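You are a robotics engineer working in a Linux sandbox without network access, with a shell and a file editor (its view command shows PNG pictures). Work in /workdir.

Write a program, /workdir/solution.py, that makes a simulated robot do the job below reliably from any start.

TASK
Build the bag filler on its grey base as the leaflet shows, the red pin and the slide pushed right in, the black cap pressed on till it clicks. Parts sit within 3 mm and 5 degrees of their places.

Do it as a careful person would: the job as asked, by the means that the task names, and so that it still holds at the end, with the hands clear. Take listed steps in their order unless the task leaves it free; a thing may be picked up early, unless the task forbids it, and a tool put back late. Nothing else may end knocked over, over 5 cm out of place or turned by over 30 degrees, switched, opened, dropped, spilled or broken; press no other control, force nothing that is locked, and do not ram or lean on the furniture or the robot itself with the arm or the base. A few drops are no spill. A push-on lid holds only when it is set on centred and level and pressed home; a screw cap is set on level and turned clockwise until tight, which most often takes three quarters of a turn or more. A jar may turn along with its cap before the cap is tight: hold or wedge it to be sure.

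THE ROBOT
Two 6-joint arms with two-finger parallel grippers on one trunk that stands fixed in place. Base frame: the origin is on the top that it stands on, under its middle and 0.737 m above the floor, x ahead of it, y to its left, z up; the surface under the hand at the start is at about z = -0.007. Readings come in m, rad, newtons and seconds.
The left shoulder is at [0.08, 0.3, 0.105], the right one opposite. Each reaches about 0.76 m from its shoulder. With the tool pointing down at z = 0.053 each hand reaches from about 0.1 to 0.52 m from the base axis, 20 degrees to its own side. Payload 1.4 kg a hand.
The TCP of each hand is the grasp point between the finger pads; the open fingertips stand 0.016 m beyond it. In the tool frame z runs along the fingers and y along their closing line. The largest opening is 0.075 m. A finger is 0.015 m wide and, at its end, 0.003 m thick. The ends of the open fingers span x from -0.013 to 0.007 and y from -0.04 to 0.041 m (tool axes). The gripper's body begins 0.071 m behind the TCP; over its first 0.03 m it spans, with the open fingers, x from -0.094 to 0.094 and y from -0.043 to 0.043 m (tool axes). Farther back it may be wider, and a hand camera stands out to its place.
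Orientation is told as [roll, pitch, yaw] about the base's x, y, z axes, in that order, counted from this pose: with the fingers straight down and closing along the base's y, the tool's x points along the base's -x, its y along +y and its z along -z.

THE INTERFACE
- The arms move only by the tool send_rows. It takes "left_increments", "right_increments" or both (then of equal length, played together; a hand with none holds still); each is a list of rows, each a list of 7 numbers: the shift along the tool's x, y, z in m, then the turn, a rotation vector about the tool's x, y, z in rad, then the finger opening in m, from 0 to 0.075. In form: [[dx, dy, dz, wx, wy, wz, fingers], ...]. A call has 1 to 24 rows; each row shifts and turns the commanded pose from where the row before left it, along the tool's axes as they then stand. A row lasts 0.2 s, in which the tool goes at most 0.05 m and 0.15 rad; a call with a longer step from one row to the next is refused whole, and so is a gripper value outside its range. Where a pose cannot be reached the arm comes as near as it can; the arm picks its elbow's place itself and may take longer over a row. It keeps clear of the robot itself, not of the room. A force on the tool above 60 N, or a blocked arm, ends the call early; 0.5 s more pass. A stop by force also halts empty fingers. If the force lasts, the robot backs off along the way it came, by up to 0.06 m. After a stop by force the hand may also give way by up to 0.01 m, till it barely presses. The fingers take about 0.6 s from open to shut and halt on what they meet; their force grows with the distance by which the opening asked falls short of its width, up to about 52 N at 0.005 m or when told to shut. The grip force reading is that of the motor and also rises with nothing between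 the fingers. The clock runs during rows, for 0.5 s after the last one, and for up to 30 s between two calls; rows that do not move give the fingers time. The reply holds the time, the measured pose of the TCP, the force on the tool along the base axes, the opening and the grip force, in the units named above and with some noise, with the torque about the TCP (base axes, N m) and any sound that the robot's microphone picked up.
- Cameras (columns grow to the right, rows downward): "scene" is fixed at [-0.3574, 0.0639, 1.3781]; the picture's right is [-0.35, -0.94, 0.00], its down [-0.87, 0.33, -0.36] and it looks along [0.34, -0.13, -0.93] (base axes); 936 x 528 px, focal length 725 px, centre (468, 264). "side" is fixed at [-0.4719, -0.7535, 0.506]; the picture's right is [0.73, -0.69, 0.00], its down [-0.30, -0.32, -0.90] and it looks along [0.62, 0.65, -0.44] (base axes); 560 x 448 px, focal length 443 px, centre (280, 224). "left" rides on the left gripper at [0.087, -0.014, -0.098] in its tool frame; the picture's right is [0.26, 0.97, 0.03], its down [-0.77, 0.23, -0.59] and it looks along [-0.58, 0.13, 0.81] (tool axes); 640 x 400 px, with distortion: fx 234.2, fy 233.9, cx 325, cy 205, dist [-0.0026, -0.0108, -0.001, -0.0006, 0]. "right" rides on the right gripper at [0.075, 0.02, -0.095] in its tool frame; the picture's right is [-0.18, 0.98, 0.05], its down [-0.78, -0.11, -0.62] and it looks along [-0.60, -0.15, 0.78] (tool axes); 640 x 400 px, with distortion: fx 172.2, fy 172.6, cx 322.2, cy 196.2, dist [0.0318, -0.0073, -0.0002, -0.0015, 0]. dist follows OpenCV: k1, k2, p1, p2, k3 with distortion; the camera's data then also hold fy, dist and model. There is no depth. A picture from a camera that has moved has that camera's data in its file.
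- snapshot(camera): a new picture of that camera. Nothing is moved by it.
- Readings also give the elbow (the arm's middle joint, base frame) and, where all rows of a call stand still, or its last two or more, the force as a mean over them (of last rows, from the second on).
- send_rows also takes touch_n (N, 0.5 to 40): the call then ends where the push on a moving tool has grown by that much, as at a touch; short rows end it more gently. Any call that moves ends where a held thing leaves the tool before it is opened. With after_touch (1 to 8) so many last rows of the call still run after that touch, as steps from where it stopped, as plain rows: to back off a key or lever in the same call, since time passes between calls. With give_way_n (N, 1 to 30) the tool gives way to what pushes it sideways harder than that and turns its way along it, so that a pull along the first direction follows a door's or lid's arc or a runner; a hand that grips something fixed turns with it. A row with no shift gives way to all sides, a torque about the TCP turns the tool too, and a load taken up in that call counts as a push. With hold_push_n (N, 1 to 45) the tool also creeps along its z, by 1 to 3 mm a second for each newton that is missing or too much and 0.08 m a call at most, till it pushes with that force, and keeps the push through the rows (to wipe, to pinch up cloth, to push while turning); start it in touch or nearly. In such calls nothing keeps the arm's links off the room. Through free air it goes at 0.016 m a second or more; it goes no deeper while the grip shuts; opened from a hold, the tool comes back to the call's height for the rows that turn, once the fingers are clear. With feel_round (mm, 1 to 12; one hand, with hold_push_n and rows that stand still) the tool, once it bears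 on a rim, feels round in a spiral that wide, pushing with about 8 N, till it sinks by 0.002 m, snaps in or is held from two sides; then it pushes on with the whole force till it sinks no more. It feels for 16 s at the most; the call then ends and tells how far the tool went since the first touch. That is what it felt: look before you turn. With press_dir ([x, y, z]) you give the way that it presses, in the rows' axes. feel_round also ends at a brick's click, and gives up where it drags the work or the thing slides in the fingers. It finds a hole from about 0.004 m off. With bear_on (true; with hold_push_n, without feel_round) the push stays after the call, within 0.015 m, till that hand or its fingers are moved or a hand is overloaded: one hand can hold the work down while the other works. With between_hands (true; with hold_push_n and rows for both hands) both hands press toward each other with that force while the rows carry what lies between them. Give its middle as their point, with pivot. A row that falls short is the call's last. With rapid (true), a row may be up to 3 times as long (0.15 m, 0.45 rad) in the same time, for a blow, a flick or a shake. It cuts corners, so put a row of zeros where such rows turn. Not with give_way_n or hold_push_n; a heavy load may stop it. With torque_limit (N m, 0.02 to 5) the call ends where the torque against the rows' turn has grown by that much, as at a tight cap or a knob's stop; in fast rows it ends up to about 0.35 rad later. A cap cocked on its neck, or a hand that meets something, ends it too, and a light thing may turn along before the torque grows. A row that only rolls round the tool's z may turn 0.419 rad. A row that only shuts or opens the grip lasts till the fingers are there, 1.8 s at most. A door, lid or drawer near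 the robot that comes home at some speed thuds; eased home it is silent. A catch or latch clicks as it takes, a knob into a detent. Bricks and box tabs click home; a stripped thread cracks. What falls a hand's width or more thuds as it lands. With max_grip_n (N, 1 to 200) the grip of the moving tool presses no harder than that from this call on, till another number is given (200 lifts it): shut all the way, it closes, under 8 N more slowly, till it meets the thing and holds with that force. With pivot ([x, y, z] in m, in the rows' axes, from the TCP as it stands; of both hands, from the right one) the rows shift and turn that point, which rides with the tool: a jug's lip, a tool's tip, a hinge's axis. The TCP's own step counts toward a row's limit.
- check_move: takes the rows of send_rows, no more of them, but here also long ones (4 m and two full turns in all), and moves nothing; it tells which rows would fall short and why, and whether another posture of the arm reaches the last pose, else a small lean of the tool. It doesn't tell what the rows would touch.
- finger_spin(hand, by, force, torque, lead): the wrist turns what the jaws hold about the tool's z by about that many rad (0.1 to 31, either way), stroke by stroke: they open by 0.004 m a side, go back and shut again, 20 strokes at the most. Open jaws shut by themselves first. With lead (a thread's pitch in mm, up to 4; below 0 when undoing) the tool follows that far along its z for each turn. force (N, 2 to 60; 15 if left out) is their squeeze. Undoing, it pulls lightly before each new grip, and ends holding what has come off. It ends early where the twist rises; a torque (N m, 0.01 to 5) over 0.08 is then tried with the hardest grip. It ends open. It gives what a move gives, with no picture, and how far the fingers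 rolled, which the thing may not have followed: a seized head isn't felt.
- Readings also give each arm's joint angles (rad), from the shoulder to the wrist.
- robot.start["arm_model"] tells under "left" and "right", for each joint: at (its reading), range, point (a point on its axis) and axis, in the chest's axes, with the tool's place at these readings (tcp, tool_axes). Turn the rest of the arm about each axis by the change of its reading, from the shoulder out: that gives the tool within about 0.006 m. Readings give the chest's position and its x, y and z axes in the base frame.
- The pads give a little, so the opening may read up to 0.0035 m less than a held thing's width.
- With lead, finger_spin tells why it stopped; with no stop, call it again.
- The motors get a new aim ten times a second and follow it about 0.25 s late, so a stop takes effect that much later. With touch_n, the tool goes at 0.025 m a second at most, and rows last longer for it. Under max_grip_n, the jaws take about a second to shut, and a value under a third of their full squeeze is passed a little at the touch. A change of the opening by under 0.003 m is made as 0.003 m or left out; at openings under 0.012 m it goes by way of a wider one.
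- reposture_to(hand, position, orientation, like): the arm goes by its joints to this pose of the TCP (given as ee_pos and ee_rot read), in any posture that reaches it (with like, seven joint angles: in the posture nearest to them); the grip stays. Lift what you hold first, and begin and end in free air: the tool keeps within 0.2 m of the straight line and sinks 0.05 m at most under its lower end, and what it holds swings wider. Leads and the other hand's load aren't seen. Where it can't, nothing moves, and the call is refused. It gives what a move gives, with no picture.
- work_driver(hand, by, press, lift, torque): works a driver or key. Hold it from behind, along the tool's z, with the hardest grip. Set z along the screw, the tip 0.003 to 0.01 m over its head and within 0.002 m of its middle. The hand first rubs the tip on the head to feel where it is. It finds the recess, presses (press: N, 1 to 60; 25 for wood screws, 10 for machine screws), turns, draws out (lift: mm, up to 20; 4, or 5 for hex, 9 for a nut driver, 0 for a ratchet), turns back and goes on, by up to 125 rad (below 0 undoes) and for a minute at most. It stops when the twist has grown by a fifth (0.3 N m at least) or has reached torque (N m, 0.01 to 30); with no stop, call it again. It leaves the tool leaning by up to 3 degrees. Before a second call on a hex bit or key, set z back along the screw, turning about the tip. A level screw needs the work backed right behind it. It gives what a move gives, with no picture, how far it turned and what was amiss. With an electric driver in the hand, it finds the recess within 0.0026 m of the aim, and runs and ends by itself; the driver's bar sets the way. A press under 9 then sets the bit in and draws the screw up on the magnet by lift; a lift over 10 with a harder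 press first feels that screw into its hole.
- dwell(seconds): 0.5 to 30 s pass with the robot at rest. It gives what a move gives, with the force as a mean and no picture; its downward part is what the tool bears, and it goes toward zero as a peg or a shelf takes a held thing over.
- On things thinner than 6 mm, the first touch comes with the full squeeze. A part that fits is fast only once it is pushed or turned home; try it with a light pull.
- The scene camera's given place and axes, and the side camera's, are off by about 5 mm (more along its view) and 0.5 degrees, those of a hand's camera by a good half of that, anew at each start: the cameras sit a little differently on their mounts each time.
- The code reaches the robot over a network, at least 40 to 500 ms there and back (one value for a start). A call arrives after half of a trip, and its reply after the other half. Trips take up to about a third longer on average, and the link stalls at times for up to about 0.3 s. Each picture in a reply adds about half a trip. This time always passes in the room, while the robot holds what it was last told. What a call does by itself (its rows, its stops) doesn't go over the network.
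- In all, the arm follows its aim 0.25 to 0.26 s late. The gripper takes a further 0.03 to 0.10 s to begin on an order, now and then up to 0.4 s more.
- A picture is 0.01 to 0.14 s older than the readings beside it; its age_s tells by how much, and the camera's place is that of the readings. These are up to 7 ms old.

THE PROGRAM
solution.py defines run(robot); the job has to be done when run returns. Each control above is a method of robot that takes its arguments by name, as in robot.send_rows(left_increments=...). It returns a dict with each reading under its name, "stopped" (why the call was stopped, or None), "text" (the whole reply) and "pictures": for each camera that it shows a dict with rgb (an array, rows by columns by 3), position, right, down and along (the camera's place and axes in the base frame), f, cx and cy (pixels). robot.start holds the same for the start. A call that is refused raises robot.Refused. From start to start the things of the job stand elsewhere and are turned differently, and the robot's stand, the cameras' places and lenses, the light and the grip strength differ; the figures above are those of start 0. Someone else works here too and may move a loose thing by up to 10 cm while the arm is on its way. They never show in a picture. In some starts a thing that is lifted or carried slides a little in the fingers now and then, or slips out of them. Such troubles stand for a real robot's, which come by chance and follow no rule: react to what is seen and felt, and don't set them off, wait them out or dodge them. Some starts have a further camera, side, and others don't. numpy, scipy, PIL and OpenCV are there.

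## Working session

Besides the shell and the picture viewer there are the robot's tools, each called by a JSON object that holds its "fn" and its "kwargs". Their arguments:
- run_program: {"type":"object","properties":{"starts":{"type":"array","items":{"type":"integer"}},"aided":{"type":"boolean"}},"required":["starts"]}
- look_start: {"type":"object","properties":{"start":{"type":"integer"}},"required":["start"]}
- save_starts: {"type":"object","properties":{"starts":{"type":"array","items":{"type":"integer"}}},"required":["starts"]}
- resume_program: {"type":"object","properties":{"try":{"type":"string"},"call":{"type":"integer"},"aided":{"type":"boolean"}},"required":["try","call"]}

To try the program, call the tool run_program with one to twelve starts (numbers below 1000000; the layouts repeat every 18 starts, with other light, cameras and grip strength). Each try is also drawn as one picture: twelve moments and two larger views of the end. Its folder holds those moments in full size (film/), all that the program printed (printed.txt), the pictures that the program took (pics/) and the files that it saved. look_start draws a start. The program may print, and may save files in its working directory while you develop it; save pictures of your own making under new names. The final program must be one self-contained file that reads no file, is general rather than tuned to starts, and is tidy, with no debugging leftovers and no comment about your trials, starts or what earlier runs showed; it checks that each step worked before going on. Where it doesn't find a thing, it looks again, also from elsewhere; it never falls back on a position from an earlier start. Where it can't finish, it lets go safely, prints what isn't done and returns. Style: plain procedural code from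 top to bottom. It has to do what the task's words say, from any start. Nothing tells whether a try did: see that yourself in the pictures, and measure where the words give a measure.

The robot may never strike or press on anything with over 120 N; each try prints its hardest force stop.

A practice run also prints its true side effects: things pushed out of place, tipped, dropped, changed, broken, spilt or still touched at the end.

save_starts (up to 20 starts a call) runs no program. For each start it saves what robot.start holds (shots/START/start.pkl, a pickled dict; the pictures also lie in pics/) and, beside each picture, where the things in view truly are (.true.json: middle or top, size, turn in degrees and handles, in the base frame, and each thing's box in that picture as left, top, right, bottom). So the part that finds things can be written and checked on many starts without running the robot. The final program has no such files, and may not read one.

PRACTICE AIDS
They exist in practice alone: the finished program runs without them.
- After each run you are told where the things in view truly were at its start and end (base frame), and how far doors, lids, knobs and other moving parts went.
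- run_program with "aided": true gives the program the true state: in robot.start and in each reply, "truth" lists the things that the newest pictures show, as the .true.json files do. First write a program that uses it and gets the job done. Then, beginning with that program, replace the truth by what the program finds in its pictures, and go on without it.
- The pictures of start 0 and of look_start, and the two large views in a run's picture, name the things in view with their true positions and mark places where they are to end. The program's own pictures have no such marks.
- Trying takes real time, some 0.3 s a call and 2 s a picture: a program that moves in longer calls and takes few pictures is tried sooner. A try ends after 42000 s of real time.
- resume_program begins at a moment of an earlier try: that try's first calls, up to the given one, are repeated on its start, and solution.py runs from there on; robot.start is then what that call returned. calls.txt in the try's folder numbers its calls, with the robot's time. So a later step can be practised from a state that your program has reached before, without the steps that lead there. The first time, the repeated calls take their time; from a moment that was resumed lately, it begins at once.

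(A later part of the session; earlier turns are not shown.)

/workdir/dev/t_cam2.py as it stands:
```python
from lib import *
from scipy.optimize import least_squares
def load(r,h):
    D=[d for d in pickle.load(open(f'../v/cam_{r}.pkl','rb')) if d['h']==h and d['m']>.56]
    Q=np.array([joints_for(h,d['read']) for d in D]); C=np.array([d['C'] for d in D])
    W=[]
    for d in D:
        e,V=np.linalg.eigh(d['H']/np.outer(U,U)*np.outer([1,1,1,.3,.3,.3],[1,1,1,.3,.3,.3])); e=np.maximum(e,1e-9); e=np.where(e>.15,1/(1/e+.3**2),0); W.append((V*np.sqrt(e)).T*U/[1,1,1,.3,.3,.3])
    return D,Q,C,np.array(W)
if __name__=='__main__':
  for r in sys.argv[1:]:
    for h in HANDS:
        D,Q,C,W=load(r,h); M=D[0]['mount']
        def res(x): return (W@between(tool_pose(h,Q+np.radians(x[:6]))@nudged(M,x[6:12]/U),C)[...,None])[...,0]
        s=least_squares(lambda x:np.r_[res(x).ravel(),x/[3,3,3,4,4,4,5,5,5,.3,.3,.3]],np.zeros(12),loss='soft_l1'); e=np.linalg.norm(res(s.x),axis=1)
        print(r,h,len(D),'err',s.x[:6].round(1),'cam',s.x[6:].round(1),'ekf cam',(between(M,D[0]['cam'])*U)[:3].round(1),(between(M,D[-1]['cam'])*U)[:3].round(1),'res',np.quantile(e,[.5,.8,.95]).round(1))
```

```bash
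cd /workdir/dev; cat p10_find.py p10b_survey.py
```

```text
# ---------------------------------------------------------------- finding things anywhere on the table
# A colour is a range of three logarithms, taken against the table: brightness, red over green and blue over green.

GREY = [(-0.15, 0.12), (-0.12, 0.25)]
PATCHES = {
    "leaflet": ((0, -22, 132), 160, [(-9, 9)] + GREY),
    "hopper": ((0, 0, 60), 35, [(-0.9, 9), (0.45, 9), (-9, -0.3)]),
    "lid": ((0, 0, 8), 42, [(0.3, 9)] + GREY),
    "board": ((0, 0, 8), 135, [(-0.7, 9), (0.1, 0.4), (-0.8, -0.2)]),
    "base": ((0, 0, 11), 70, [(-1.3, 0.1), (-0.15, 0), (0.13, 0.3)]),
    "spout": ((0, 0, 40), 22, [(-0.9, 9), (-0.05, 0.45), (-9, -0.7)]),
    "slide": ((0, 5, 15), 35, [(0.25, 9)] + GREY),
    "head": ((70, 0, 35), 35, [(-2, 9), (-9, -0.45), (-0.2, 0.4)]),
    "pin": ((0, 0, 7.5), 7, [(-0.9, 9), (0.6, 9), (-0.4, 0.6)]),
    "cap": ((0, 0, 8), 11, [(-9, -0.55)] + GREY),
    "dish": ((0, 0, 10), 40, [(-0.7, 9)] + GREY),
    "cover": ((0, 0, 8), 28, [(-9, 9)] + GREY),
    "column": ((0, 0, 104), 13, [(-9, -0.45)] + GREY),
}
SURE = {"leaflet": 0.27, "board": 0.3, "pin": 0.3, "column": 0.4, "head": 0.42, "spout": 0.42}
CRADLED = shift(-0.0705, -0.126, 0.024) @ turn(0, -np.pi / 2)
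CELL = 0.005
TOP = np.stack(np.meshgrid(np.arange(-27, 135) * CELL, np.arange(-141, 177) * CELL, 0, indexing="ij"), -1)[:, :, 0]


def prepared(world, view):
    """The view with its camera's pose, what may block it, its colours and its edges.

    None where it shows too little of the table, or where it is not yet known well which way the camera looked."""
    then = {**world, "read": view["read"]}
    view = {**view, "eye": where(then, view["camera"]), "things": blockers(then, view)}
    table = apply(where(world, "table"), TOP[27:125:3, 60:300 if known(world, "leaflet") else 225:3].reshape(-1, 3))
    pixels = project(view, apply(inv(view["eye"]), table))
    seen = in_picture(view, pixels) & unhidden(view["eye"][:3, 3], table, view["things"] + surroundings(world)[-2:-1])
    swivel = influence(then, view["camera"])[3:]
    if seen.sum() < 10 or np.trace(swivel @ world["cov"] @ swivel.T) > np.radians(2) ** 2:
        return None
    logs = np.log(view["tone"] / np.median(sample(view["tone"], pixels[None, seen])[0], 0)) * 2
    colours = np.dstack([logs.max(2), logs[..., 0] - logs[..., 1], logs[..., 2] - logs[..., 1]])
    directions = edge_directions(view["tone"], 0.4)
    length = np.linalg.norm(directions, axis=2, keepdims=True)
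    strong = blurred(np.dstack([directions, length]) * length ** 2, 1.2)
    return {**view, "colours": colours, "directions": directions, "strong": strong}


def usable(world, views):
    return [view for view in (prepared(world, view) for view in views) if view]


def clarity(view, points):
    """The pixels of the points, and how clearly the view shows them, from 0 to 1."""
    eye = view["eye"][:3, 3]
    pixels = project(view, apply(inv(view["eye"]), points))
    seen = in_picture(view, pixels)
    seen[seen] = unhidden(eye, points[seen], view["things"])
    return pixels, seen * np.minimum(view["f"][0] * 2 * MM / np.linalg.norm(points - eye, axis=1), 1) ** 2


def likeness(view, name, pixels):
    """How much the pixels have the colour of the thing's patch, from 0 to 1."""
    colours, (low, high) = sample(view["colours"], pixels), np.array(PATCHES[name][2]).T
    return np.exp(-(((colours - np.clip(colours, low, high)) / [0.17, 0.09, 0.09]) ** 2).sum(-1))


def likely_tiles(world, name, views, height, width):
    """Middles of squares at this height where the views show the thing's colour and bent edges, the best first."""
    points = apply(where(world, "table"), TOP.reshape(-1, 3) + UP * (height + 3 * MM))
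    coarse, size, sums = points.reshape(TOP.shape)[1::3, 1::3], PATCHES[name][1] * MM / CELL, 0
    plumb = points.reshape(TOP.shape)[:, :, None] - np.linspace(0, height - 2 * MM, 3)[:, None] * UP
    open_table = gaps(surroundings(world, ["board", "base"])[:-1], plumb, 0.0, 0.01) > 6 * MM
    for view in views:
        pixels = project(view, apply(inv(view["eye"]), points)).reshape(TOP.shape[:2] + (2,))
        weights = clarity(view, coarse.reshape(-1, 3))[1].reshape(coarse.shape[:2]).repeat(3, 0).repeat(3, 1)
        weights = weights / (1 if view["camera"] != "scene camera" else 3)
        unexplained = open_table & (cv2.erode(weights, np.ones((5, 5))) > 0)
        edges = blurred(sample(view["strong"], pixels) * unexplained[..., None], 0.8 * size)
        bent = edges[..., 2] - np.linalg.norm(edges[..., :2], axis=2)
        sums = sums + np.dstack([likeness(view, name, pixels) * weights, bent * weights, weights])
    inner, outer = (means[..., :2] / (means[..., 2:] + 0.1) for means in (blurred(sums, 0.5 * size), blurred(sums, 1.3 * size)))
    heat = ((inner[..., 0] - 0.6 * outer[..., 0]) * np.tanh(inner[..., 1] / 0.08) * open_table).ravel()
    for other, furthest in (("base", 0.75), ("board", 0.95)):
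        if known(world, other):
            heat = heat * (1 - (np.linalg.norm(points - where(world, other)[:3, 3], axis=1) / furthest) ** 4).clip(0)
    points = points[np.argsort(-heat)[:(heat > max(0.01, 0.2 * heat.max())).sum()]]
    tiles = np.c_[np.round(points[:, :2] / width) * width, points[:, 2] - 3 * MM]
    return tiles[np.sort(np.unique(tiles.round(3), axis=0, return_index=True)[1])]


def best_views(views, point, radius):
    """The clearest view of the scene camera and the clearest of the hands' for a thing there, each with its weight."""
    around = point + 0.012 * UP + np.vstack([np.zeros(3), about_z(6)[:, :3, 0] * 0.7 * radius])
    rated = sorted([(clarity(view, around)[1].mean(), view) for view in views], key=lambda pair: -pair[0])
    scene, hands = ([pair for pair in rated if (pair[1]["camera"] == "scene camera") == kind] for kind in (True, False))
    return [pair for pair in scene[:1] + hands[:2] if pair[0] > max(0.1, 0.4 * rated[0][0])]


def rough_poses(world, name, rated, rest, spot, step):
    """Poses near the spot in which the thing's edges run most like those in the views, each with its score."""
    body, patch = BODY[name], np.array(PATCHES[name][0]) * MM
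    moves = np.stack(np.meshgrid(*[np.arange(-8, 9) * step] * 2, 0), -1).reshape(-1, 3)
    moves[:, 2] = top_under(world, spot + moves) * (name in PARTS)
    alike = symmetry(name) if abs(rest[2, 2]) > 0.99 else 1
    headings = np.arange(-2, -1.1, 0.05) if name == "leaflet" else np.arange(0, 6.28 / alike, 0.3 if alike > 4 else 0.1)
    poses = shift(spot) @ turn(2, headings) @ shift(-apply(rest, patch)) @ rest
    scores = np.zeros((len(poses), len(moves)))
    for weight, view in rated:
        to_camera = inv(view["eye"]).astype(np.float32)
        blur = min(8.0, 0.55 * step * view["f"][0] / np.linalg.norm(apply(to_camera, spot)))
        directions = blurred(view["directions"], blur) * np.hypot(1, blur / 1.6)
        ray = unit(spot - view["eye"][:3, 3])
        things = [(other, pose) for other, pose in view["things"] if other["radius"] + 1.5 * body["radius"]
                  > np.linalg.norm(np.cross(ray, apply(pose, other["middle"]) - spot))] * int(body["radius"] > 0.09)
        for i, pose in enumerate(poses):
            edges = visible_edges(view, view["eye"], body, pose, [(body, pose)] + things, 120)
            if len(edges[0]) > 11:
                moved = apply(to_camera @ pose, edges[0]) + (moves @ to_camera[:3, :3].T)[:, None]
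                normals = edge_pixels(view, view["eye"], pose, *edges)[1]
                scores[i] += weight * edge_agreement(directions, project(view, moved), normals)
    best = scores.max(1) / sum(weight for weight, _ in rated)
    tops = np.flatnonzero((best >= np.roll(best, 1)) & (best >= np.roll(best, -1)) & (best > 0.8 * best.max()))
    return [(best[i], shift(moves[scores[i].argmax()]) @ poses[i]) for i in tops[np.argsort(-best[tops])][:3]]


def evidence(name, rated, pose):
    """How well the edges in the views agree with the thing's, and how well its colour does; 1 leaves little doubt."""
    body, (patch, radius, _) = BODY[name], PATCHES[name]
    inside = apply(pose, body["inside"][np.linalg.norm(body["inside"] / MM - patch, axis=1) < 1.2 * radius][:60])
    moves = np.stack(np.meshgrid(*[np.arange(-3, 4)] * 2), -1).reshape(-1, 1, 2)
    ratings = np.zeros((len(rated), 2))
    for i, (_, view) in enumerate(rated):
        things = [thing for thing in view["things"] if thing[0] is not body]
        edges = visible_edges(view, view["eye"], body, pose, [(body, pose)] + things)
        if len(edges[0]) > 11:
            pixels, normals, _ = edge_pixels(view, view["eye"], pose, *edges)
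            agreement = edge_agreement(view["directions"], pixels + moves, normals) - 1.6 / np.sqrt(len(normals))
            pixels, weights = clarity({**view, "things": things}, inside)
            colours = likeness(view, name, pixels[None] + moves[agreement.argmax()])[0]
            ratings[i] = agreement.max(), colours @ weights / (weights.sum() + 1e-6)
    edges, colour = np.average(ratings, 0, [weight for weight, _ in rated])
    colour = (colour + ratings[:, 1].max()) / 2
    return edges / (0.85 + 0.45 / len(rated)) / SURE.get(name, 0.5), min(1.0, colour + 0.4)


def try_pose(world, name, rated, pose, slack):
    """Fits the thing to the views from this pose. Gives how well it agrees with them, and the world with that fit."""
    trial, body = at_readings(world, rated[0][1]["read"]), BODY[name]
    tilt = {"head": 7, "pin": 3, "column": 1}.get(name, 0.3) + 4 * (abs(pose[2, 2]) < 0.99)
    believe(trial, name, "table", inv(where(world, "table")) @ pose, spread(300, 300, 0.5 * tilt, 0, 0, 0))
    doubt(trial, name, spread(0, 0, 0, tilt, tilt, 3), apply(trial["value"][name], body["middle"]))
    relative = influence(trial, name) - influence(trial, rated[0][1]["camera"])
    learn(trial, (relative[:3] + np.cross(relative[3:].T, apply(pose, body["middle"])).T)[:2], np.zeros(2), [slack] * 2)
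    if not recognise(trial, [view for _, view in rated], [name]):
        return 0.0, world
    return np.prod(evidence(name, rated, where(trial, name))), at_readings(trial, world["read"])


def top_under(world, points):
    """The height over the table of the board or the base under each point; 0 where there is neither."""
    heights = np.zeros(len(points))
    for name, height in (("base", 12 * MM), ("board", 8 * MM)):
        if known(world, name):
            heights[distance(BODY[name], apply(inv(where(world, name)), points) * [1, 1, 0] + 4 * MM * UP) < 0] = height
    return heights


def find(world, name, views, enough=0.4, rounds=5):
    """Searches the views for a thing whose place is not known. Gives how well it agrees with them; 0 if not found."""
    body, views = BODY[name], usable(world, views)
    patch, step = np.array(PATCHES[name][0]) * MM, np.clip(body["radius"] / 14, 2.5 * MM, 0.01)
    batches, best, others = [], (enough, None), placed(world, ["board"]) * (name != "board") + STAND
    if name == "pin" and known(world, "board"):
        pose = where(world, "board") @ CRADLED
        rated = best_views(views, pose[:3, 3], body["radius"])
        if rated and evidence(name, rated, pose)[1] > 0.8:
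            believe(world, name, "board", CRADLED, spread(2, 3, 1, 2, 1, 4))
            attach(world, name, "table")
            return 0.9
    for unusual, rest in enumerate(rest_poses(name) if views else []):
        tiles = likely_tiles(world, name, views, apply(rest, patch)[2], 16 * step)
        batches += [(i + 3.5 * bool(unusual), 0.75 if unusual else 1.0, rest, tiles[8 * i:8 * i + 8]) for i in range(rounds)]
    for order, trust, rest, tiles in sorted(batches, key=lambda batch: batch[0]):
        if order >= rounds or best[0] > (1 - 0.04 * order if trust == 1 else 0.6):
            continue
        guesses = []
        for spot in tiles:
            rated = best_views(views, spot, body["radius"])
            for score, pose in rough_poses(world, name, rated, rest, spot, step) if rated else []:
                if gaps(others, apply(pose, body["inside"][:600]), 0.0) > -step - 2 * MM:
                    guesses.append((trust * score / SURE.get(name, 0.5) * evidence(name, rated, pose)[1], pose))
        for score, pose in sorted(guesses, key=lambda guess: -guess[0])[:4]:
            rated = best_views(views, apply(pose, patch), body["radius"])
            if rated and score > 0.2 + 0.6 * best[0]:
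                quality, fitted = try_pose(world, name, rated, pose, 0.5 * step + 2 * MM)
                best = max(best, (trust * quality, fitted), key=lambda result: result[0])
    world.update(best[1] or {})
    return best[0] if best[1] else 0.0


# ---------------------------------------------------------------- keeping track of where things are

OVERHEAD = [(0, 0, 1), (-1, 0, 1)]
SWINGS = [(0, 0), (-0.75, -0.65), (-1.5, -1.3)], [(0.7, 0.75), (1.35, 1.5)]


def look_over(world, name):
    """A close picture of the thing where it is believed to be, or None; and whether it shows the thing."""
    view = look_at(world, HANDS, outline_of(world, name), OVERHEAD[name == "column":], 0.17 + BODY[name]["radius"] / 2)
    names = world["built"] if name == "base" else [name]
    if not view or not recognise(world, [view], names, [unsure(world, name, spread(6, 6, 1, 1, 1, 5))]):
        return view, False
    clear = prepared(world, view)
    return view, not clear or evidence(name, [(1.0, clear)], where(world, name))[0] > 0.45


def next_spot(world, name, views, last, looked):
    """Where to look for a lost thing: by turns where little is seen near its last place, and where it seems to be."""
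    views = usable(world, views)
    if len(looked) % 2 and views:
        spots = likely_tiles(world, name, views, PATCHES[name][0][2] * MM, 0.04)
    else:
        spots = apply(where(world, "table"), TOP[::6, ::6].reshape(-1, 3) + 0.015 * UP)
        spots = spots[gaps(surroundings(world, ["board", "base"])[:-1], spots[:, None], 0.0) > 0.01]
        seen = np.minimum(sum(clarity(view, spots)[1] for view in views), 1)
        spots = spots[np.argsort(0.07 * len(looked) * seen + np.linalg.norm(spots - last, axis=1))]
    return next((spot for spot in spots if all(np.linalg.norm((spot - other)[:2]) > 0.07 for other in looked)), last)


def locate(world, name, views=()):
    """Makes sure by a close look of where the thing is, and searches for it if it is not there. Tells whether it is found."""
    views, looked, last = list(views), [], where(world, name)[:3, 3] * [1, 1, 0]
    for _ in range(14):
        if known(world, name):
            view, there = look_over(world, name)
            if there:
                world["doubtful"].discard(name)
                return True
            forget(world, name)
        else:
            looked.append(next_spot(world, name, views, last, looked))
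            view = look_at(world, HANDS, looked[-1] + 0.03 * about_z(6)[:, :3, 0], OVERHEAD, 0.26)
        views += [view] * bool(view) + [see(world, "scene")]
        world["doubtful"].add(name)
        if find(world, name, views) > 0.9:
            world["doubtful"].discard(name)
    return False


def look_round(world, swings):
    """Pictures from high over the table, with the arms swung in turn. The left one minds a wall not yet seen."""
    views = []
    for pair in swings:
        for hand, swing in zip(HANDS, pair):
            joints = LOOKOUT + np.eye(6)[0] * (min(swing, 0) if hand == "left" and not known(world, "leaflet") else swing)
            if room(world, hand, joints[None], carried_by(world, hand, 0.075), surroundings(world))[0] < 0.025:
                joints = LOOKOUT
            if travel(world, hand, joints):
                views.append(see(world, hand))
        views.append(see(world, "scene"))
    return views


def survey(world):
    """Finds all things, and the arms' errors with them. Gives the names of the parts that are not found."""
    for hand in HANDS:
        fit_fingers(world, {**view_of(world["robot"].start["pictures"][hand]), "camera": hand + " camera"}, hand)
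    views = [see(world, "scene")]
    for hand in HANDS:
        rise(world, hand)
    for swings, enough in zip(SWINGS, (0.9, 0.6)):
        fresh = look_round(world, swings)
        views += fresh
        for name in ("hopper", "spout", "head", "lid"):
            if not known(world, name) and find(world, name, views, 0.8, 2):
                world["doubtful"].discard(name)
        for view in fresh:
            if view["camera"] != "scene camera" and placed(world):
                recognise(world, [view], [name for name in BODY if known(world, name)])
        for name in ("board", "leaflet"):
            if not known(world, name):
                find(world, name, views, enough)
    for name in ("base", "hopper", "spout", "head", "lid", "slide", "cover", "dish", "column", "cap", "pin"):
        if not known(world, name) and find(world, name, views) > 0.85 and name != "column":
            world["doubtful"].discard(name)
    doubtful = sorted(world["doubtful"], key=lambda name: -BODY[name]["corners"][:, 2].max())
    missing = [name for name in doubtful if not locate(world, name, views)]
    world["rightmost"] = min([pose[1, 3] for _, pose in placed(world)], default=0.0)
    for hand in HANDS if known(world, "base") else ():
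        park(world, OTHER[hand])
        for side in ((0, HANDS[hand], 1.5), (-1, 0, 0.8)):
            view = look_at(world, [hand], outline_of(world, "base"), [side], 0.24)
            if view and not see_work(world, view) and not locate(world, "base"):
                return missing + ["base"]
    return missing


def check_table(world):
    """Looks from afar whether the work and the loose parts still lie where they did, and finds those that don't."""
    views = usable(world, [see(world, "scene")])
    for name in ["base"] + [name for name in PARTS if world["parent"][name] == "table" and known(world, name)]:
        pose = where(world, name)
        rated = best_views([{**view, "things": [thing for thing in view["things"] if thing[0] is not BODY[name]]} for view in views],
                           apply(pose, BODY[name]["middle"]), BODY[name]["radius"])
        if rated and rated[0][0] > 0.6 and evidence(name, rated, pose)[0] < 0.25:
            locate(world, name)


def find_hole(world):
    """Turns the column's frame so that its cross hole runs along y, as close looks show. Tells whether they do."""
    near = np.stack(np.meshgrid([-1.5, 0, 1.5], 0, np.arange(-3, 3.1, 1.5)), -1).reshape(-1, 1, 3)
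    darkness = np.full(2, np.nan)
    for rising in (0.6, 0.9, 0.4, 0.7):
        pose = where(world, "column")
        headings = np.pi / 4 + np.arange(4) * np.pi / 2 if np.isnan(darkness).sum() != 1 else np.pi * (np.isnan(darkness[0]) / 2 + np.arange(2))
        sides = (pose @ turn(2, headings))[:, :3, 0] + 0.7 * rising * UP
        view = look_at(world, HANDS, apply(pose, [(0, 0, 0.022), (0, 0, 0.04)]), sides, 0.15)
        if not view or not recognise(world, [view], ["column"]):
            continue
        camera = where(world, view["camera"])
        for i, face in enumerate(where(world, "column") @ about_z(4)):
            mouth = apply(face, [(0, 0.012, 0.022)])
            if unit(camera[:3, 3] - mouth) @ face[:3, 1] > 0.35 and unhidden(camera[:3, 3], mouth, blockers(world, view)):
                inner, outer = (np.log(sample(view["tone"], project(view, apply(inv(camera) @ face, points * MM))).mean(2))
                                for points in (ring((0, 10, 22), radius, 1)[0] + near for radius in (1.7, 6)))
                darkness[i % 2] = np.fmax(darkness[i % 2], (np.quantile(outer, 0.25, axis=1) - inner.mean(1)).max())
        across = np.diff(np.nan_to_num(darkness, nan=0.05))[0]
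        if abs(across) > 0.07:
            world["value"]["column"] = world["value"]["column"] @ turn(2, np.pi / 2 * (across > 0))
            return True
    return False
```

```bash
cd /workdir/dev; cat lib.py ed.py; cat t_cam.py; echo ------; cat t_cam5.py; ls ../v/*.pkl ../runs
```

```text
import pickle,json,glob,os,sys,time
ORDER=open('/workdir/dev/order.txt').read().split()
for f in ORDER: exec(compile(open(f'/workdir/dev/{f}.py').read(),f,'exec'))
np.set_printoptions(precision=2,suppress=True,linewidth=200)
TRUE={'base':'filler base','dish':'spill dish','column':'filler column','pin':'red locking pin','head':'filler head','cap':'column cap','spout':'bag spout','slide':'portion slide','cover':'slide cover','hopper':'cracker hopper','lid':'hopper lid','board':'filler parts board','leaflet':'filler leaflet'}
def truth(s):
    out={}
    for f in glob.glob(f'/workdir/shots/{s}/pics/*.true.json'):
        for t in json.load(open(f))['things']: out[t['name']]=t
    return {n:out[k] for n,k in TRUE.items() if k in out}
def true_pose(n,t):
    R=turn(2,np.radians(t['yaw']))
    if n=='pin': R=R@turn(0,-np.pi/2)
    return shift(t['centre'])@R@shift(-BODY[n]['middle'])
class Stub:
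    def __init__(s,n): s.start=pickle.load(open(f'/workdir/shots/{n}/start.pkl','rb'))
STARTS=sorted(int(f.split('/')[-2]) for f in glob.glob('/workdir/shots/*/start.pkl'))
def tile(ims,w):
    ims=list(ims)
    while len(ims)%w: ims.append(np.zeros_like(ims[0]))
    return np.vstack([np.hstack(ims[i:i+w]) for i in range(0,len(ims),w)])
def draw(world,view,names,px=360,centre=None,size=None,label='',dots=True):
    cam=where(world,view['camera']); n=names[0]
    c=apply(where(world,n),BODY[n]['middle']) if centre is None else centre; size=size or BODY[n]['radius']*2.3+.01
    e=cam[:3,3]; z=unit(c-e); x=unit(np.cross(z,[0.001,0,1])); y=np.cross(z,x)
    a,b=np.meshgrid(*[np.linspace(-size/2,size/2,px)]*2)
    uv=project(view,apply(inv(cam),c+a[...,None]*x+b[...,None]*y)); im=sample(view['rgb'],uv)*in_picture(view,uv,0)[...,None]
    im=((im.clip(0,255)/255)**0.65*255).astype('u1')[...,::-1].copy()
    for k,(n,o,P,T) in enumerate(edge_pieces(world,view,shapes_of([n for n in names if known(world,n)])) if dots else []):
        d=apply(where(world,n),P)-e; d=d/(d@z)[:,None]*np.linalg.norm(c-e)
        for u,v in zip(d@x,d@y): cv2.circle(im,(int(((u/size+.5)*(px-1))*16),int(((v/size+.5)*(px-1))*16)),12,[(255,0,255),(0,200,0),(0,120,255)][k%3],-1,cv2.LINE_AA,4)
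    cv2.putText(im,str(label),(4,16),0,0.5,(0,0,0),3); cv2.putText(im,str(label),(4,16),0,0.5,(0,255,255),1)
    return im
U=np.array([1e3]*3+[57.3]*3)
LAYOUTS=[0,1,2,3,4,5,24,7,8,9,10,11,12,13,14,15,16,17]
def true_world(s):
    w=new_world(Stub(s)); T={}
    for k in STARTS:
        if k%18==s%18: T={**truth(k),**T}
    T.update(truth(s)); z=T['base']['foot_top_z'][0]; w['value']['table']=shift(0,0,z); d=spread(1,1,.3,.2,.2,1)
    for n,t in T.items():
        p=true_pose(n,t)
        if n=='column' and t['tilt']>45: p=shift(t['centre'])@turn(2,np.radians(t['yaw']))@turn(0,np.pi/2)@shift(-BODY[n]['middle'])
        if n in('board','leaflet'): p[2,3]=z
        believe(w,n,'table',shift(0,0,-z)@p,d)
    if 'board' not in T: believe(w,'board','table',shift(where(w,'pin')[:3,3]*[1,1,0])@turn(2,np.radians(T['pin']['yaw']))@shift(.0705,.126,0),d)
    if 'leaflet' not in T: believe(w,'leaflet','table',shift(where(w,'base')[:3,3]*[1,1,0]+[.33,0,0])@turn(2,-1.62),d)
    w['doubtful']=set(); w['rightmost']=min(p[1,3] for _,p in placed(w)); return w
def plot(series,w=420,h=300,xl=None,yl=None,label=''):
    im=np.full((h,w,3),255,'u1'); A=np.vstack([np.c_[x,y] for x,y in series]); xl=xl or (A[:,0].min(),A[:,0].max()); yl=yl or (A[:,1].min(),A[:,1].max())
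    P=lambda x,y:(int((np.clip(x,*xl)-xl[0])/(xl[1]-xl[0])*(w-20)+10),int(h-10-(np.clip(y,*yl)-yl[0])/(yl[1]-yl[0])*(h-20)))
    cv2.line(im,P(0,yl[0]),P(0,yl[1]),(200,)*3); cv2.line(im,P(xl[0],0),P(xl[1],0),(200,)*3); cv2.rectangle(im,(0,0),(w-1,h-1),(0,0,0))
    for k,(x,y) in enumerate(series):
        for a,b in zip(x,y): cv2.circle(im,P(a,b),2,[(200,0,0),(0,0,220),(0,150,0),(0,0,0)][k%4],-1)
    cv2.putText(im,f'{label} x{xl[0]:.2g}..{xl[1]:.2g} y{yl[0]:.2g}..{yl[1]:.2g}',(6,14),0,0.45,(0,0,0)); return im
def run_dir(r): return sorted(glob.glob(f'/workdir/runs/{r}*'))[0]
def load_view(r,i):
    v=pickle.load(open(f'{run_dir(r)}/view_{i:04d}.pkl','rb')); v['rgb']=v['rgb'].astype('f4'); v['tone']=np.sqrt(cv2.GaussianBlur(v['rgb'],(0,0),0.6)+8)*8; return v
def load_fits(r):
    out=[]; f=open(f'{run_dir(r)}/fits.pkl','rb')
    while f.peek(1):
        i,names,m,b,a,T=pickle.load(f); b['cov']=b['cov'].astype(float); out.append(dict(id=i,names=names,match=m,before=b,after={**b,**a},truth=T))
    return out
def show(r,items,px=400,cols=4,dots=True):
    """items: (view id, names[, centre offset in first's frame (mm), size mm])"""
    F=load_fits(r); ims=[]
    for it in items:
        f=[f for f in F if f['id']==it[0]][-1]; v=load_view(r,it[0]); w={**f['after'],'read':v['read']}; names=it[1].split('+')
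        c,s=(apply(where(w,names[0]),np.array(it[2])*MM),it[3]*MM) if len(it)>2 else (None,None)
        for d in ([0,1] if dots==2 else [dots]): ims.append(draw(w,v,names,px,c,s,f"{it[0]} {f['match']:.2f}",d))
    cv2.imwrite('/workdir/v/a.png',tile(ims,cols))
def load_survey(s):
    st,V,T=pickle.load(open(glob.glob(f'/workdir/runs/*_start{s}/survey.pkl')[-1],'rb'))
    for v in V: v['rgb']=cv2.imdecode(v['rgb'],1).astype('f4'); v['tone']=np.sqrt(cv2.GaussianBlur(v['rgb'],(0,0),0.6)+8)*8
    r=Stub.__new__(Stub); r.start=st; return r,V,{**truth(s),**T}
def joint_log(r):
    """per send_rows call: n, hand, commanded joints per row, measured joints before and after, reply"""
    L=pickle.load(open(run_dir(r)+'/log.pkl','rb')); out=[]; aim={}; last={}
    s=int(run_dir(r).split('start')[-1]); 
    if os.path.exists(run_dir(r)+'/start.pkl'): st=pickle.load(open(run_dir(r)+'/start.pkl','rb'))
    else: st={h:read_pose(Stub(s).start,h) for h in HANDS}
    aim=dict(st); last=dict(st)
    for n,name,kw,rep in L:
        if name!='send_rows': continue
        h='left' if 'left_increments' in kw else 'right'; P=[aim[h]]
        for row in kw[h+'_increments']: P.append(P[-1]@nudged(np.eye(4),np.array(row[:6])))
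        now=read_pose(rep,h); out.append((n,h,joints_for(h,np.array(P)),joints_for(h,last[h]),joints_for(h,now),rep)); last[h]=now
        aim[h]=now if rep['stopped'] or 'out of reach' in rep['text'] else P[-1]
    return out
def joint_read(rep,h):
    q=np.array(rep[h+'_joint angles']); s=HANDS[h]; return np.array([-s*q[0],q[1],q[3]-np.pi/2,q[4],s*(q[5]-np.pi/2),-s*q[6]])
def sub(f,*pairs):
    s=open(f).read()
    for a,b in zip(pairs[::2],pairs[1::2]):
        assert s.count(a)==1,(f,a,s.count(a)); s=s.replace(a,b)
    open(f,'w').write(s)
def cut(f,a,b,new):
    """replace from a up to (not including) b; b=None -> end"""
    s=open(f).read(); assert s.count(a)==1,(f,a,s.count(a)); i=s.index(a); j=len(s) if b is None else s.index(b,i+1)
    open(f,'w').write(s[:i]+new+s[j:])
from lib import *
def one(r):
    F=load_fits(r); T={}; out=[]; seen=set()
    for f in F:
        T={**T,**f['truth']}
        if f['id'] in seen or f['id'] is None or 'base' not in T: continue
        seen.add(f['id']); v=load_view(r,f['id']); h=v['camera'].split()[0]
        if h=='scene': continue
        w=at_readings({**f['after'],'read':v['read']},v['read']); z=T['base']['foot_top_z'][0]; names=[]
        old={n:where(w,n) for n in BODY}; believe(w,'table',None,shift(0,0,z),spread(0,0,.3,0,0,0))
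        for n in ('base','board','lid','hopper','spout','slide','cover','cap','dish'):
            if n in T and T[n]['tilt']==0 and w['parent'][n]=='table' and known(w,n) or (n in T and f['id']<28 and T[n]['tilt']==0 and n!='base'):
                p=shift(0,0,-z)@true_pose(n,T[n])
                if abs(p[2,3])<.002 or n=='board': p[2,3]=0
                believe(w,n,'table',p,spread(.4,.4,.2,.05,.05,.3)); names.append(n)
        if not names: continue
        believe(w,h+' play',None,np.zeros(6),np.radians([.7,.7,.7,1.2,1.2,1.2])); doubt(w,h+' camera',spread(2,2,2,.3,.3,.3))
        m,a=fit(w,v,shapes_of(names))
        if m<.5: continue
        C=where(a,v['camera']); I=influence(a,v['camera']); L=np.eye(6); L[:3,3:]=np.cross(np.eye(3),C[:3,3]).T; I=L@I
        S0,S1=I@w['cov']@I.T,I@a['cov']@I.T; H=np.linalg.inv(S1)-np.linalg.inv(S0)
        out.append(dict(id=f['id'],h=h,m=m,C=C,H=H,S=S1,read=v['read'][h],mount=w['mount'][h],ekf=where({**f['after'],'read':v['read']},v['camera']),cam=f['after']['value'][h+' camera'],held=held_by(w,h)))
    pickle.dump(out,open(f'../v/cam_{r}.pkl','wb')); return r,len(out),len(seen)
from multiprocessing import Pool
if __name__=='__main__':
  with Pool(2) as p:
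    for l in p.imap(one,sys.argv[1:]): print(l,flush=True)
------
from t_cam2 import *
A=[(r,h,*load(r,h)) for r in ['018_start3','021_start1','021_start0','021_start9','021_start15'] for h in HANDS]; A=[a for a in A if len(a[2])>13]
PT=np.array([-.03,0,-.1])
def tool(h,Q,x,fl,G=None):
    G=torques_for(h,Q,PT,DOWN*10) if G is None else G
    return shift(shoulder(h))@nudged(np.eye(4),np.r_[x[12:17],0]/U)@shift(-shoulder(h))@tool_pose(h,Q+np.radians(x[:6]+fl*G))
sd=np.array([.5,.5,.5,3,3,4,4,4,4,.3,.3,.3,9,9,9,1,1]); Gs=[torques_for(a[1],a[3],PT,DOWN*10) for a in A]
def res(i,x,fl):
    r,h,D,Q,C,W=A[i]; return (W@between(tool(h,Q,x,fl,Gs[i])@nudged(D[0]['mount'],x[6:12]/U),C)[...,None]).ravel()/2
fl=np.array([0,.08,.08,.5,.7,1]); X=np.zeros((len(A),17))
for it in range(4):
    for i in range(len(A)): X[i]=least_squares(lambda x:np.r_[res(i,x,fl),x/sd],X[i],loss='soft_l1').x
    s=least_squares(lambda f:np.concatenate([res(i,X[i],f) for i in range(len(A))]+[f/3]),fl,loss='soft_l1'); fl=s.x; print(fl,s.cost/sum(len(a[2]) for a in A))
print(X.round(1)); 
for z in (.05,.12):
  for x in (.2,.3,.4,.5):
    row=[]
    for y in (-.3,-.2,-.1,0,.1,.2):
        E=[]
        for i,a in enumerate(A):
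            h=a[1]; T=shift(x,HANDS[h]*(.3+y),z)@turn(1,np.pi); E.append((tool(h,joints_for(h,T),X[i],fl)-T)[:3,3]*1e3)
        row.append(np.sqrt(np.mean(np.square(E),0)).round(1))
    print(z,x,*row)
# per-view residual as joint play
P=[]
for i,(r,h,D,Q,C,W) in enumerate(A):
    for k in range(0,len(D),2):
        if np.linalg.svd(W[k]/U*[1,1,1,.3,.3,.3])[1].min()>.9:
            T=tool(h,Q[k],X[i],fl); P.append(np.degrees(joints_for(h,C[k]@inv(nudged(D[0]['mount'],X[i][6:12]/U)))-joints_for(h,T)))
print(len(P),np.median(np.abs(P),0)*1.48)
../v/cam_018_start3.pkl
../v/cam_021_start0.pkl
../v/cam_021_start1.pkl
../v/cam_021_start15.pkl
../v/cam_021_start9.pkl

../runs:
002_start1
003_start1
005_start1
006_start1
007_start1
009_start3
010_start3
011_start3
012_start3
013_start3
014_start3
015_start3
016_start0
016_start10
017_start1
017_start11
017_start13
017_start15
017_start17
017_start2
017_start24
017_start4
017_start5
017_start7
017_start8
017_start9
018_start3
019_start3
020_start3
021_start0
021_start1
021_start15
021_start9
022_start3
```

```bash
cd /workdir/dev; cat p1_solids.py | head -75; cat p2_parts.py | tail -40; cat t_cam2.py; export OMP_NUM_THREADS=1 OPENBLAS_NUM_THREADS=1; time python3 t_cam5.py
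```

```text
# ---------------------------------------------------------------- poses

def turn(axis, angle):
    """Pose that turns about the x, y or z axis (0, 1, 2); many angles give many poses."""
    return pose_of(Rotation.from_rotvec(np.multiply.outer(angle, np.eye(3)[axis])).as_matrix())


def shift(x, y=None, z=None):
    return pose_of(np.eye(3), x if y is None else (x, y, z))


def pose_of(axes, origin=(0, 0, 0)):
    pose = np.tile(np.eye(4), np.broadcast_shapes(np.shape(axes)[:-2], np.shape(origin)[:-1]) + (1, 1))
    pose[..., :3, :3], pose[..., :3, 3] = axes, origin
    return pose


def inv(pose):
    return np.linalg.inv(pose)


def apply(pose, points):
    """Points in outer axes; for many poses, a list of points for each."""
    if pose.ndim > 2:
        return points @ np.swapaxes(pose[..., :3, :3], -1, -2) + pose[..., None, :3, 3]
    return np.asarray(points) @ pose[:3, :3].T + pose[:3, 3]


def unit(vectors):
    return vectors / np.maximum(np.linalg.norm(vectors, axis=-1, keepdims=True), 1e-12)


def nudged(pose, step):
    """The pose shifted by step[:3] and turned about its own origin by step[3:], in outer axes."""
    return pose_of(Rotation.from_rotvec(step[..., 3:]).as_matrix() @ pose[..., :3, :3], pose[..., :3, 3] + step[..., :3])


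def between(pose, other):
    """The step that nudges pose into other."""
    turned = Rotation.from_matrix(other[..., :3, :3] @ np.swapaxes(pose[..., :3, :3], -1, -2))
    return np.concatenate([other[..., :3, 3] - pose[..., :3, 3], turned.as_rotvec()], -1)


# ---------------------------------------------------------------- solids

def box(x0, x1, y0, y1, z0, z1):
    return np.array([[x, y, z] for x in (x0, x1) for y in (y0, y1) for z in (z0, z1)], float)


def frame(x, y, inner_x, inner_y, wall, z0, z1):
    """Four walls round an opening with the given half widths."""
    a, b = inner_x + wall, inner_y + wall
    return [box(x - a, x - inner_x, y - b, y + b, z0, z1), box(x + inner_x, x + a, y - b, y + b, z0, z1),
            box(x - a, x + a, y - b, y - inner_y, z0, z1), box(x - a, x + a, y + inner_y, y + b, z0, z1)]


def ring(centre, radius, axis=2, spacing=2.0, start=0.0, end=2 * np.pi):
    """Points and tangents along a circle."""
    count = int(max(10 * (end - start) / (2 * np.pi), radius * (end - start) / spacing) + 1.37)
    angle = start + (end - start) * (np.arange(count) + 0.5) / count
    u, v = np.eye(3)[(axis + 1) % 3], np.eye(3)[(axis + 2) % 3]
    cos, sin = np.cos(angle)[:, None], np.sin(angle)[:, None]
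    return np.add(centre, radius * (cos * u + sin * v)), cos * v - sin * u


def line(a, b, spacing=2.0):
    """Points and tangents along a straight edge."""
    a, b = np.asarray(a, float), np.asarray(b, float)
    count = int(np.linalg.norm(b - a) / spacing + 0.87) or 1
    return a + (b - a) * ((np.arange(count) + 0.5) / count)[:, None], np.tile(unit(b - a), (count, 1))


def thinned(points, spacing):
    return points[np.unique(np.round(points / spacing), axis=0, return_index=True)[1]]

                  plain=True, marks=dish_edges(20, 0.3, UP) + dish_edges(1.7, 1.7, None)),
    "column": solid([box(-10, 10, -10, 10, 0, 158), box(-15, 15, -15, 15, 100.6, 107.2)],
                    [(0, 0, [(0, 158), (5, 158), (5, 168), (0, 168)])],
                    marks=[(ring((0, 10 * s, 22), 3.6, 1), (0, s, 0)) for s in (-1, 1)]),
    "pin": solid(turned=[(0, 0, [(0, 0), (9, 0), (9, 15.3), (2.8, 15.3), (2.8, 50), (1, 54), (0, 54)])], spacing=1.5),
    "head": solid(frame(0, 0, 10.2, 10.2, 5.2, 22.2, 60)
                  + [box(15.4, 42.6, -9, 9, 22.2, 50), box(42.6, 108, -45, 47, 22.2, 31.8),
                     box(42.6, 50.3, -45, 47, 31.8, 52.5), box(100.3, 108, -45, 47, 31.8, 52.5),
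                     box(63, 87.6, -45, -38.5, 0, 22.2), box(63, 87.6, -57, -45, 0, 7)],
                  [(75.3, -77.2, [(17.8, 0), (26, 0), (26, 7), (17.8, 7)])]
                  + [(75.3 + x, 0, [(0, 52.5), (2.3, 52.5), (2.3, 62), (0, 64)]) for x in (-28.8, 28.8)], spacing=2.5),
    "cap": solid(turned=[(0, 0, [(0, 0), (14, 0), (14, 12), (11.6, 14), (0, 14)])], spacing=1.5),
    "spout": solid(turned=[(0, 0, [(14, 0), (16, 0), (16, 34), (27, 34), (27, 54), (24, 54), (24, 44.3), (14, 34.5)])]),
    "slide": solid([box(-24.2, 24.2, -45.6, 69, 0, 20.4), box(-29, 29, -57, -45.6, 0, 20.4),
                    box(-13.3, 13.3, -56.6, -45.6, 20.4, 42)],
                   marks=[(ring((0, 0, 20.4), 17.6), UP), (ring((0, 0, 0), 17.6), DOWN)]),
    "cover": solid([box(-36, 36, -30, 30, 0, 5.1)], [(0, 0, [(21.5, 5.1), (23.6, 5.1), (23.6, 22), (21.5, 22)])],
                   marks=[(ring((x, 0, 5.1), radius), UP) for x, radius in ((0, 18.9), (-28.7, 2.8), (28.7, 2.8))]),
    "hopper": solid(turned=[(0, 0, [(18.4, 0), (20.2, 0), (20.2, 23.5), (48, 58), (48, 84), (45.3, 84), (45.3, 59.6), (18.4, 24.2)])],
                    spacing=3),
    "lid": solid(turned=[(0, 0, [(0, 0), (42, 0), (42, 6.3), (49, 6.3), (49, 9.5), (9.5, 10), (9.9, 28), (0, 28)])],
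                 spacing=2.5),
    "board": solid([box(-110, 110, -140, 140, 0, 8), box(-54, 56, -21, 39, 8, 30), box(-82, -60, -108, -78, 8, 22)]
                   + frame(-71, 103, 10.8, 10.8, 7.2, 8, 30), spacing=6),
    "leaflet": solid([np.array([(x, y, z) for x in (-210, 210) for y, z in ((-96, 0), (52, 263), (96, 0))], float)],
                     marks=[(line(a, b, 5), (0, -9, 4)) for a, b in zip(SHEET, SHEET[1:] + SHEET[:1])], plain=True, spacing=10),
}
WEIGHT = {"column": 2.5, "head": 8.0, "slide": 1.3, "cover": 0.6, "hopper": 0.8, "dish": 0.6}
FINGER = {side: finger(side) for side in (-1, 1)}
PALM = solid([box(-96, 8, -50, 50, -92, -62), box(-77, -11, -33, 33, -200, -92)], plain=True, spacing=10)
CAMERA = solid([box(-20, 20, -20, 20, -25, 15)], plain=True, spacing=10)
ARM_LINKS = [solid([box(*sides)], plain=True, spacing=10) for sides in (
    (-40, 55, -45, 45, -110, 35), (-38, 38, -50, 50, -30, 300), (-45, 285, -44, 44, 15, 100), (-35, 118, -45, 45, -48, 98))]
STAND = [(solid(blocks, turned, plain=True, spacing=20), np.eye(4)) for blocks, turned in (
    ([], [(0, 0, [(0, -10), (54, -10), (54, 50), (42, 55), (42, 115), (0, 115)])]),
    ([np.vstack([box(-28, 18, -22, 22, 100, 101), box(-180, -128, -22, 22, 540, 541)])], []),
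    ([box(-170, -55, -60, 60, 600, 715), box(-180, -128, -22, 22, 540, 600)], []),
    *[([box(20, 100, y - 105, y + 105, -10, 22), box(20, 100, y - 42, y + 42, 22, 70)], []) for y in (-300, 300)])]


from lib import *
from scipy.optimize import least_squares
def load(r,h):
    D=[d for d in pickle.load(open(f'../v/cam_{r}.pkl','rb')) if d['h']==h and d['m']>.56]
    Q=np.array([joints_for(h,d['read']) for d in D]); C=np.array([d['C'] for d in D])
    W=[]
    for d in D:
        e,V=np.linalg.eigh(d['H']/np.outer(U,U)*np.outer([1,1,1,.3,.3,.3],[1,1,1,.3,.3,.3])); e=np.maximum(e,1e-9); e=np.where(e>.15,1/(1/e+.3**2),0); W.append((V*np.sqrt(e)).T*U/[1,1,1,.3,.3,.3])
    return D,Q,C,np.array(W)
if __name__=='__main__':
  for r in sys.argv[1:]:
    for h in HANDS:
        D,Q,C,W=load(r,h); M=D[0]['mount']
        def res(x): return (W@between(tool_pose(h,Q+np.radians(x[:6]))@nudged(M,x[6:12]/U),C)[...,None])[...,0]
        s=least_squares(lambda x:np.r_[res(x).ravel(),x/[3,3,3,4,4,4,5,5,5,.3,.3,.3]],np.zeros(12),loss='soft_l1'); e=np.linalg.norm(res(s.x),axis=1)
        print(r,h,len(D),'err',s.x[:6].round(1),'cam',s.x[6:].round(1),'ekf cam',(between(M,D[0]['cam'])*U)[:3].round(1),(between(M,D[-1]['cam'])*U)[:3].round(1),'res',np.quantile(e,[.5,.8,.95]).round(1))
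[0.   0.09 0.08 0.46 0.76 0.15] 1.5078420935868135
[ 0.    0.09  0.07  0.43  0.78 -0.09] 1.496137032530637
[ 0.    0.1   0.07  0.42  0.78 -0.15] 1.4909673019451126
[ 0.    0.1   0.07  0.41  0.79 -0.16] 1.4876390663960921
[[ -0.1   0.9   0.1  -0.9   0.5  -0.5  -0.7   1.5   2.3  -0.3   0.1  -0.   -2.6  -0.6   1.   -0.1  -1.5]
 [  0.5  -0.3   0.2   0.   -1.6  -0.5   3.6   1.5  -3.5   0.3   0.3  -0.    1.8   1.3  -0.2   0.   -0.6]
 [ -0.3  -0.2   0.2   0.8   0.2   5.    7.    1.   -3.    0.1  -0.1  -0.    5.2  -1.1  -0.9   0.   -0.4]
 [  0.2  -0.3   0.4  -3.   -0.7  -0.3   0.1   2.   -3.7   0.    0.1  -0.  -10.   -0.1   3.8  -0.2  -0.6]
 [ -0.3  -0.2   0.1  -0.9   1.   -0.1  -0.9   0.2   0.1  -0.1   0.1  -0.   -2.9  -0.8   0.1  -0.4  -0.5]
 [  0.1   0.4   0.    0.5  -0.    3.2  -2.2  -0.8   0.2  -0.   -0.2   0.    3.3  -2.1  -1.1   0.   -1.1]
 [  0.6   0.5   0.1   1.2  -2.1   1.4  -2.3  -3.6  -0.4   0.3   0.4   0.    5.7   1.4  -1.5   0.3  -1.3]
 [  0.3   0.   -0.9  -2.9  -0.2  -2.3  -2.   -2.2  -1.7   0.2   0.1   0.  -13.4   0.1  -2.    0.1  -0.4]]
0.05 0.2 [3.1 6.4 2.3] [2.  5.5 1.1] [1.2 3.6 0.5] [1.3 1.7 0.7] [1.5 4.2 0.9] [2.4 5.8 1.5]
0.05 0.3 [2.  5.5 1.7] [1.1 4.4 0.7] [1.  2.6 0.8] [1.2 1.2 1.2] [1.2 2.8 1.3] [1.5 4.4 1.5]
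0.05 0.4 [1.6 4.7 1.5] [0.8 3.6 0.8] [0.8 2.1 1.1] [1.1 0.8 1.5] [1.1 1.9 1.6] [1.2 3.3 1.6]
0.05 0.5 [nan nan nan] [nan nan nan] [0.9 1.9 1.3] [0.9 0.8 1.5] [1.1 1.4 1.7] [nan nan nan]
0.12 0.2 [3.2 6.2 2.4] [2.1 5.3 1.1] [1.1 3.4 0.5] [0.8 1.8 0.6] [1.2 4.1 0.9] [2.4 5.7 1.5]
0.12 0.3 [2.1 5.3 1.7] [1.1 4.2 0.7] [0.7 2.5 0.8] [0.8 1.2 1.1] [0.8 2.8 1.2] [1.3 4.3 1.4]
0.12 0.4 [nan nan nan] [0.8 3.5 0.8] [0.6 2.  1.1] [0.8 0.7 1.4] [0.8 1.9 1.5] [1.  3.3 1.6]
0.12 0.5 [nan nan nan] [nan nan nan] [nan nan nan] [nan nan nan] [nan nan nan] [nan nan nan]
105 [0.21 0.24 0.26 0.29 0.2  0.22]
real	0m2.474s
user	0m2.156s
sys	0m0.136s
```

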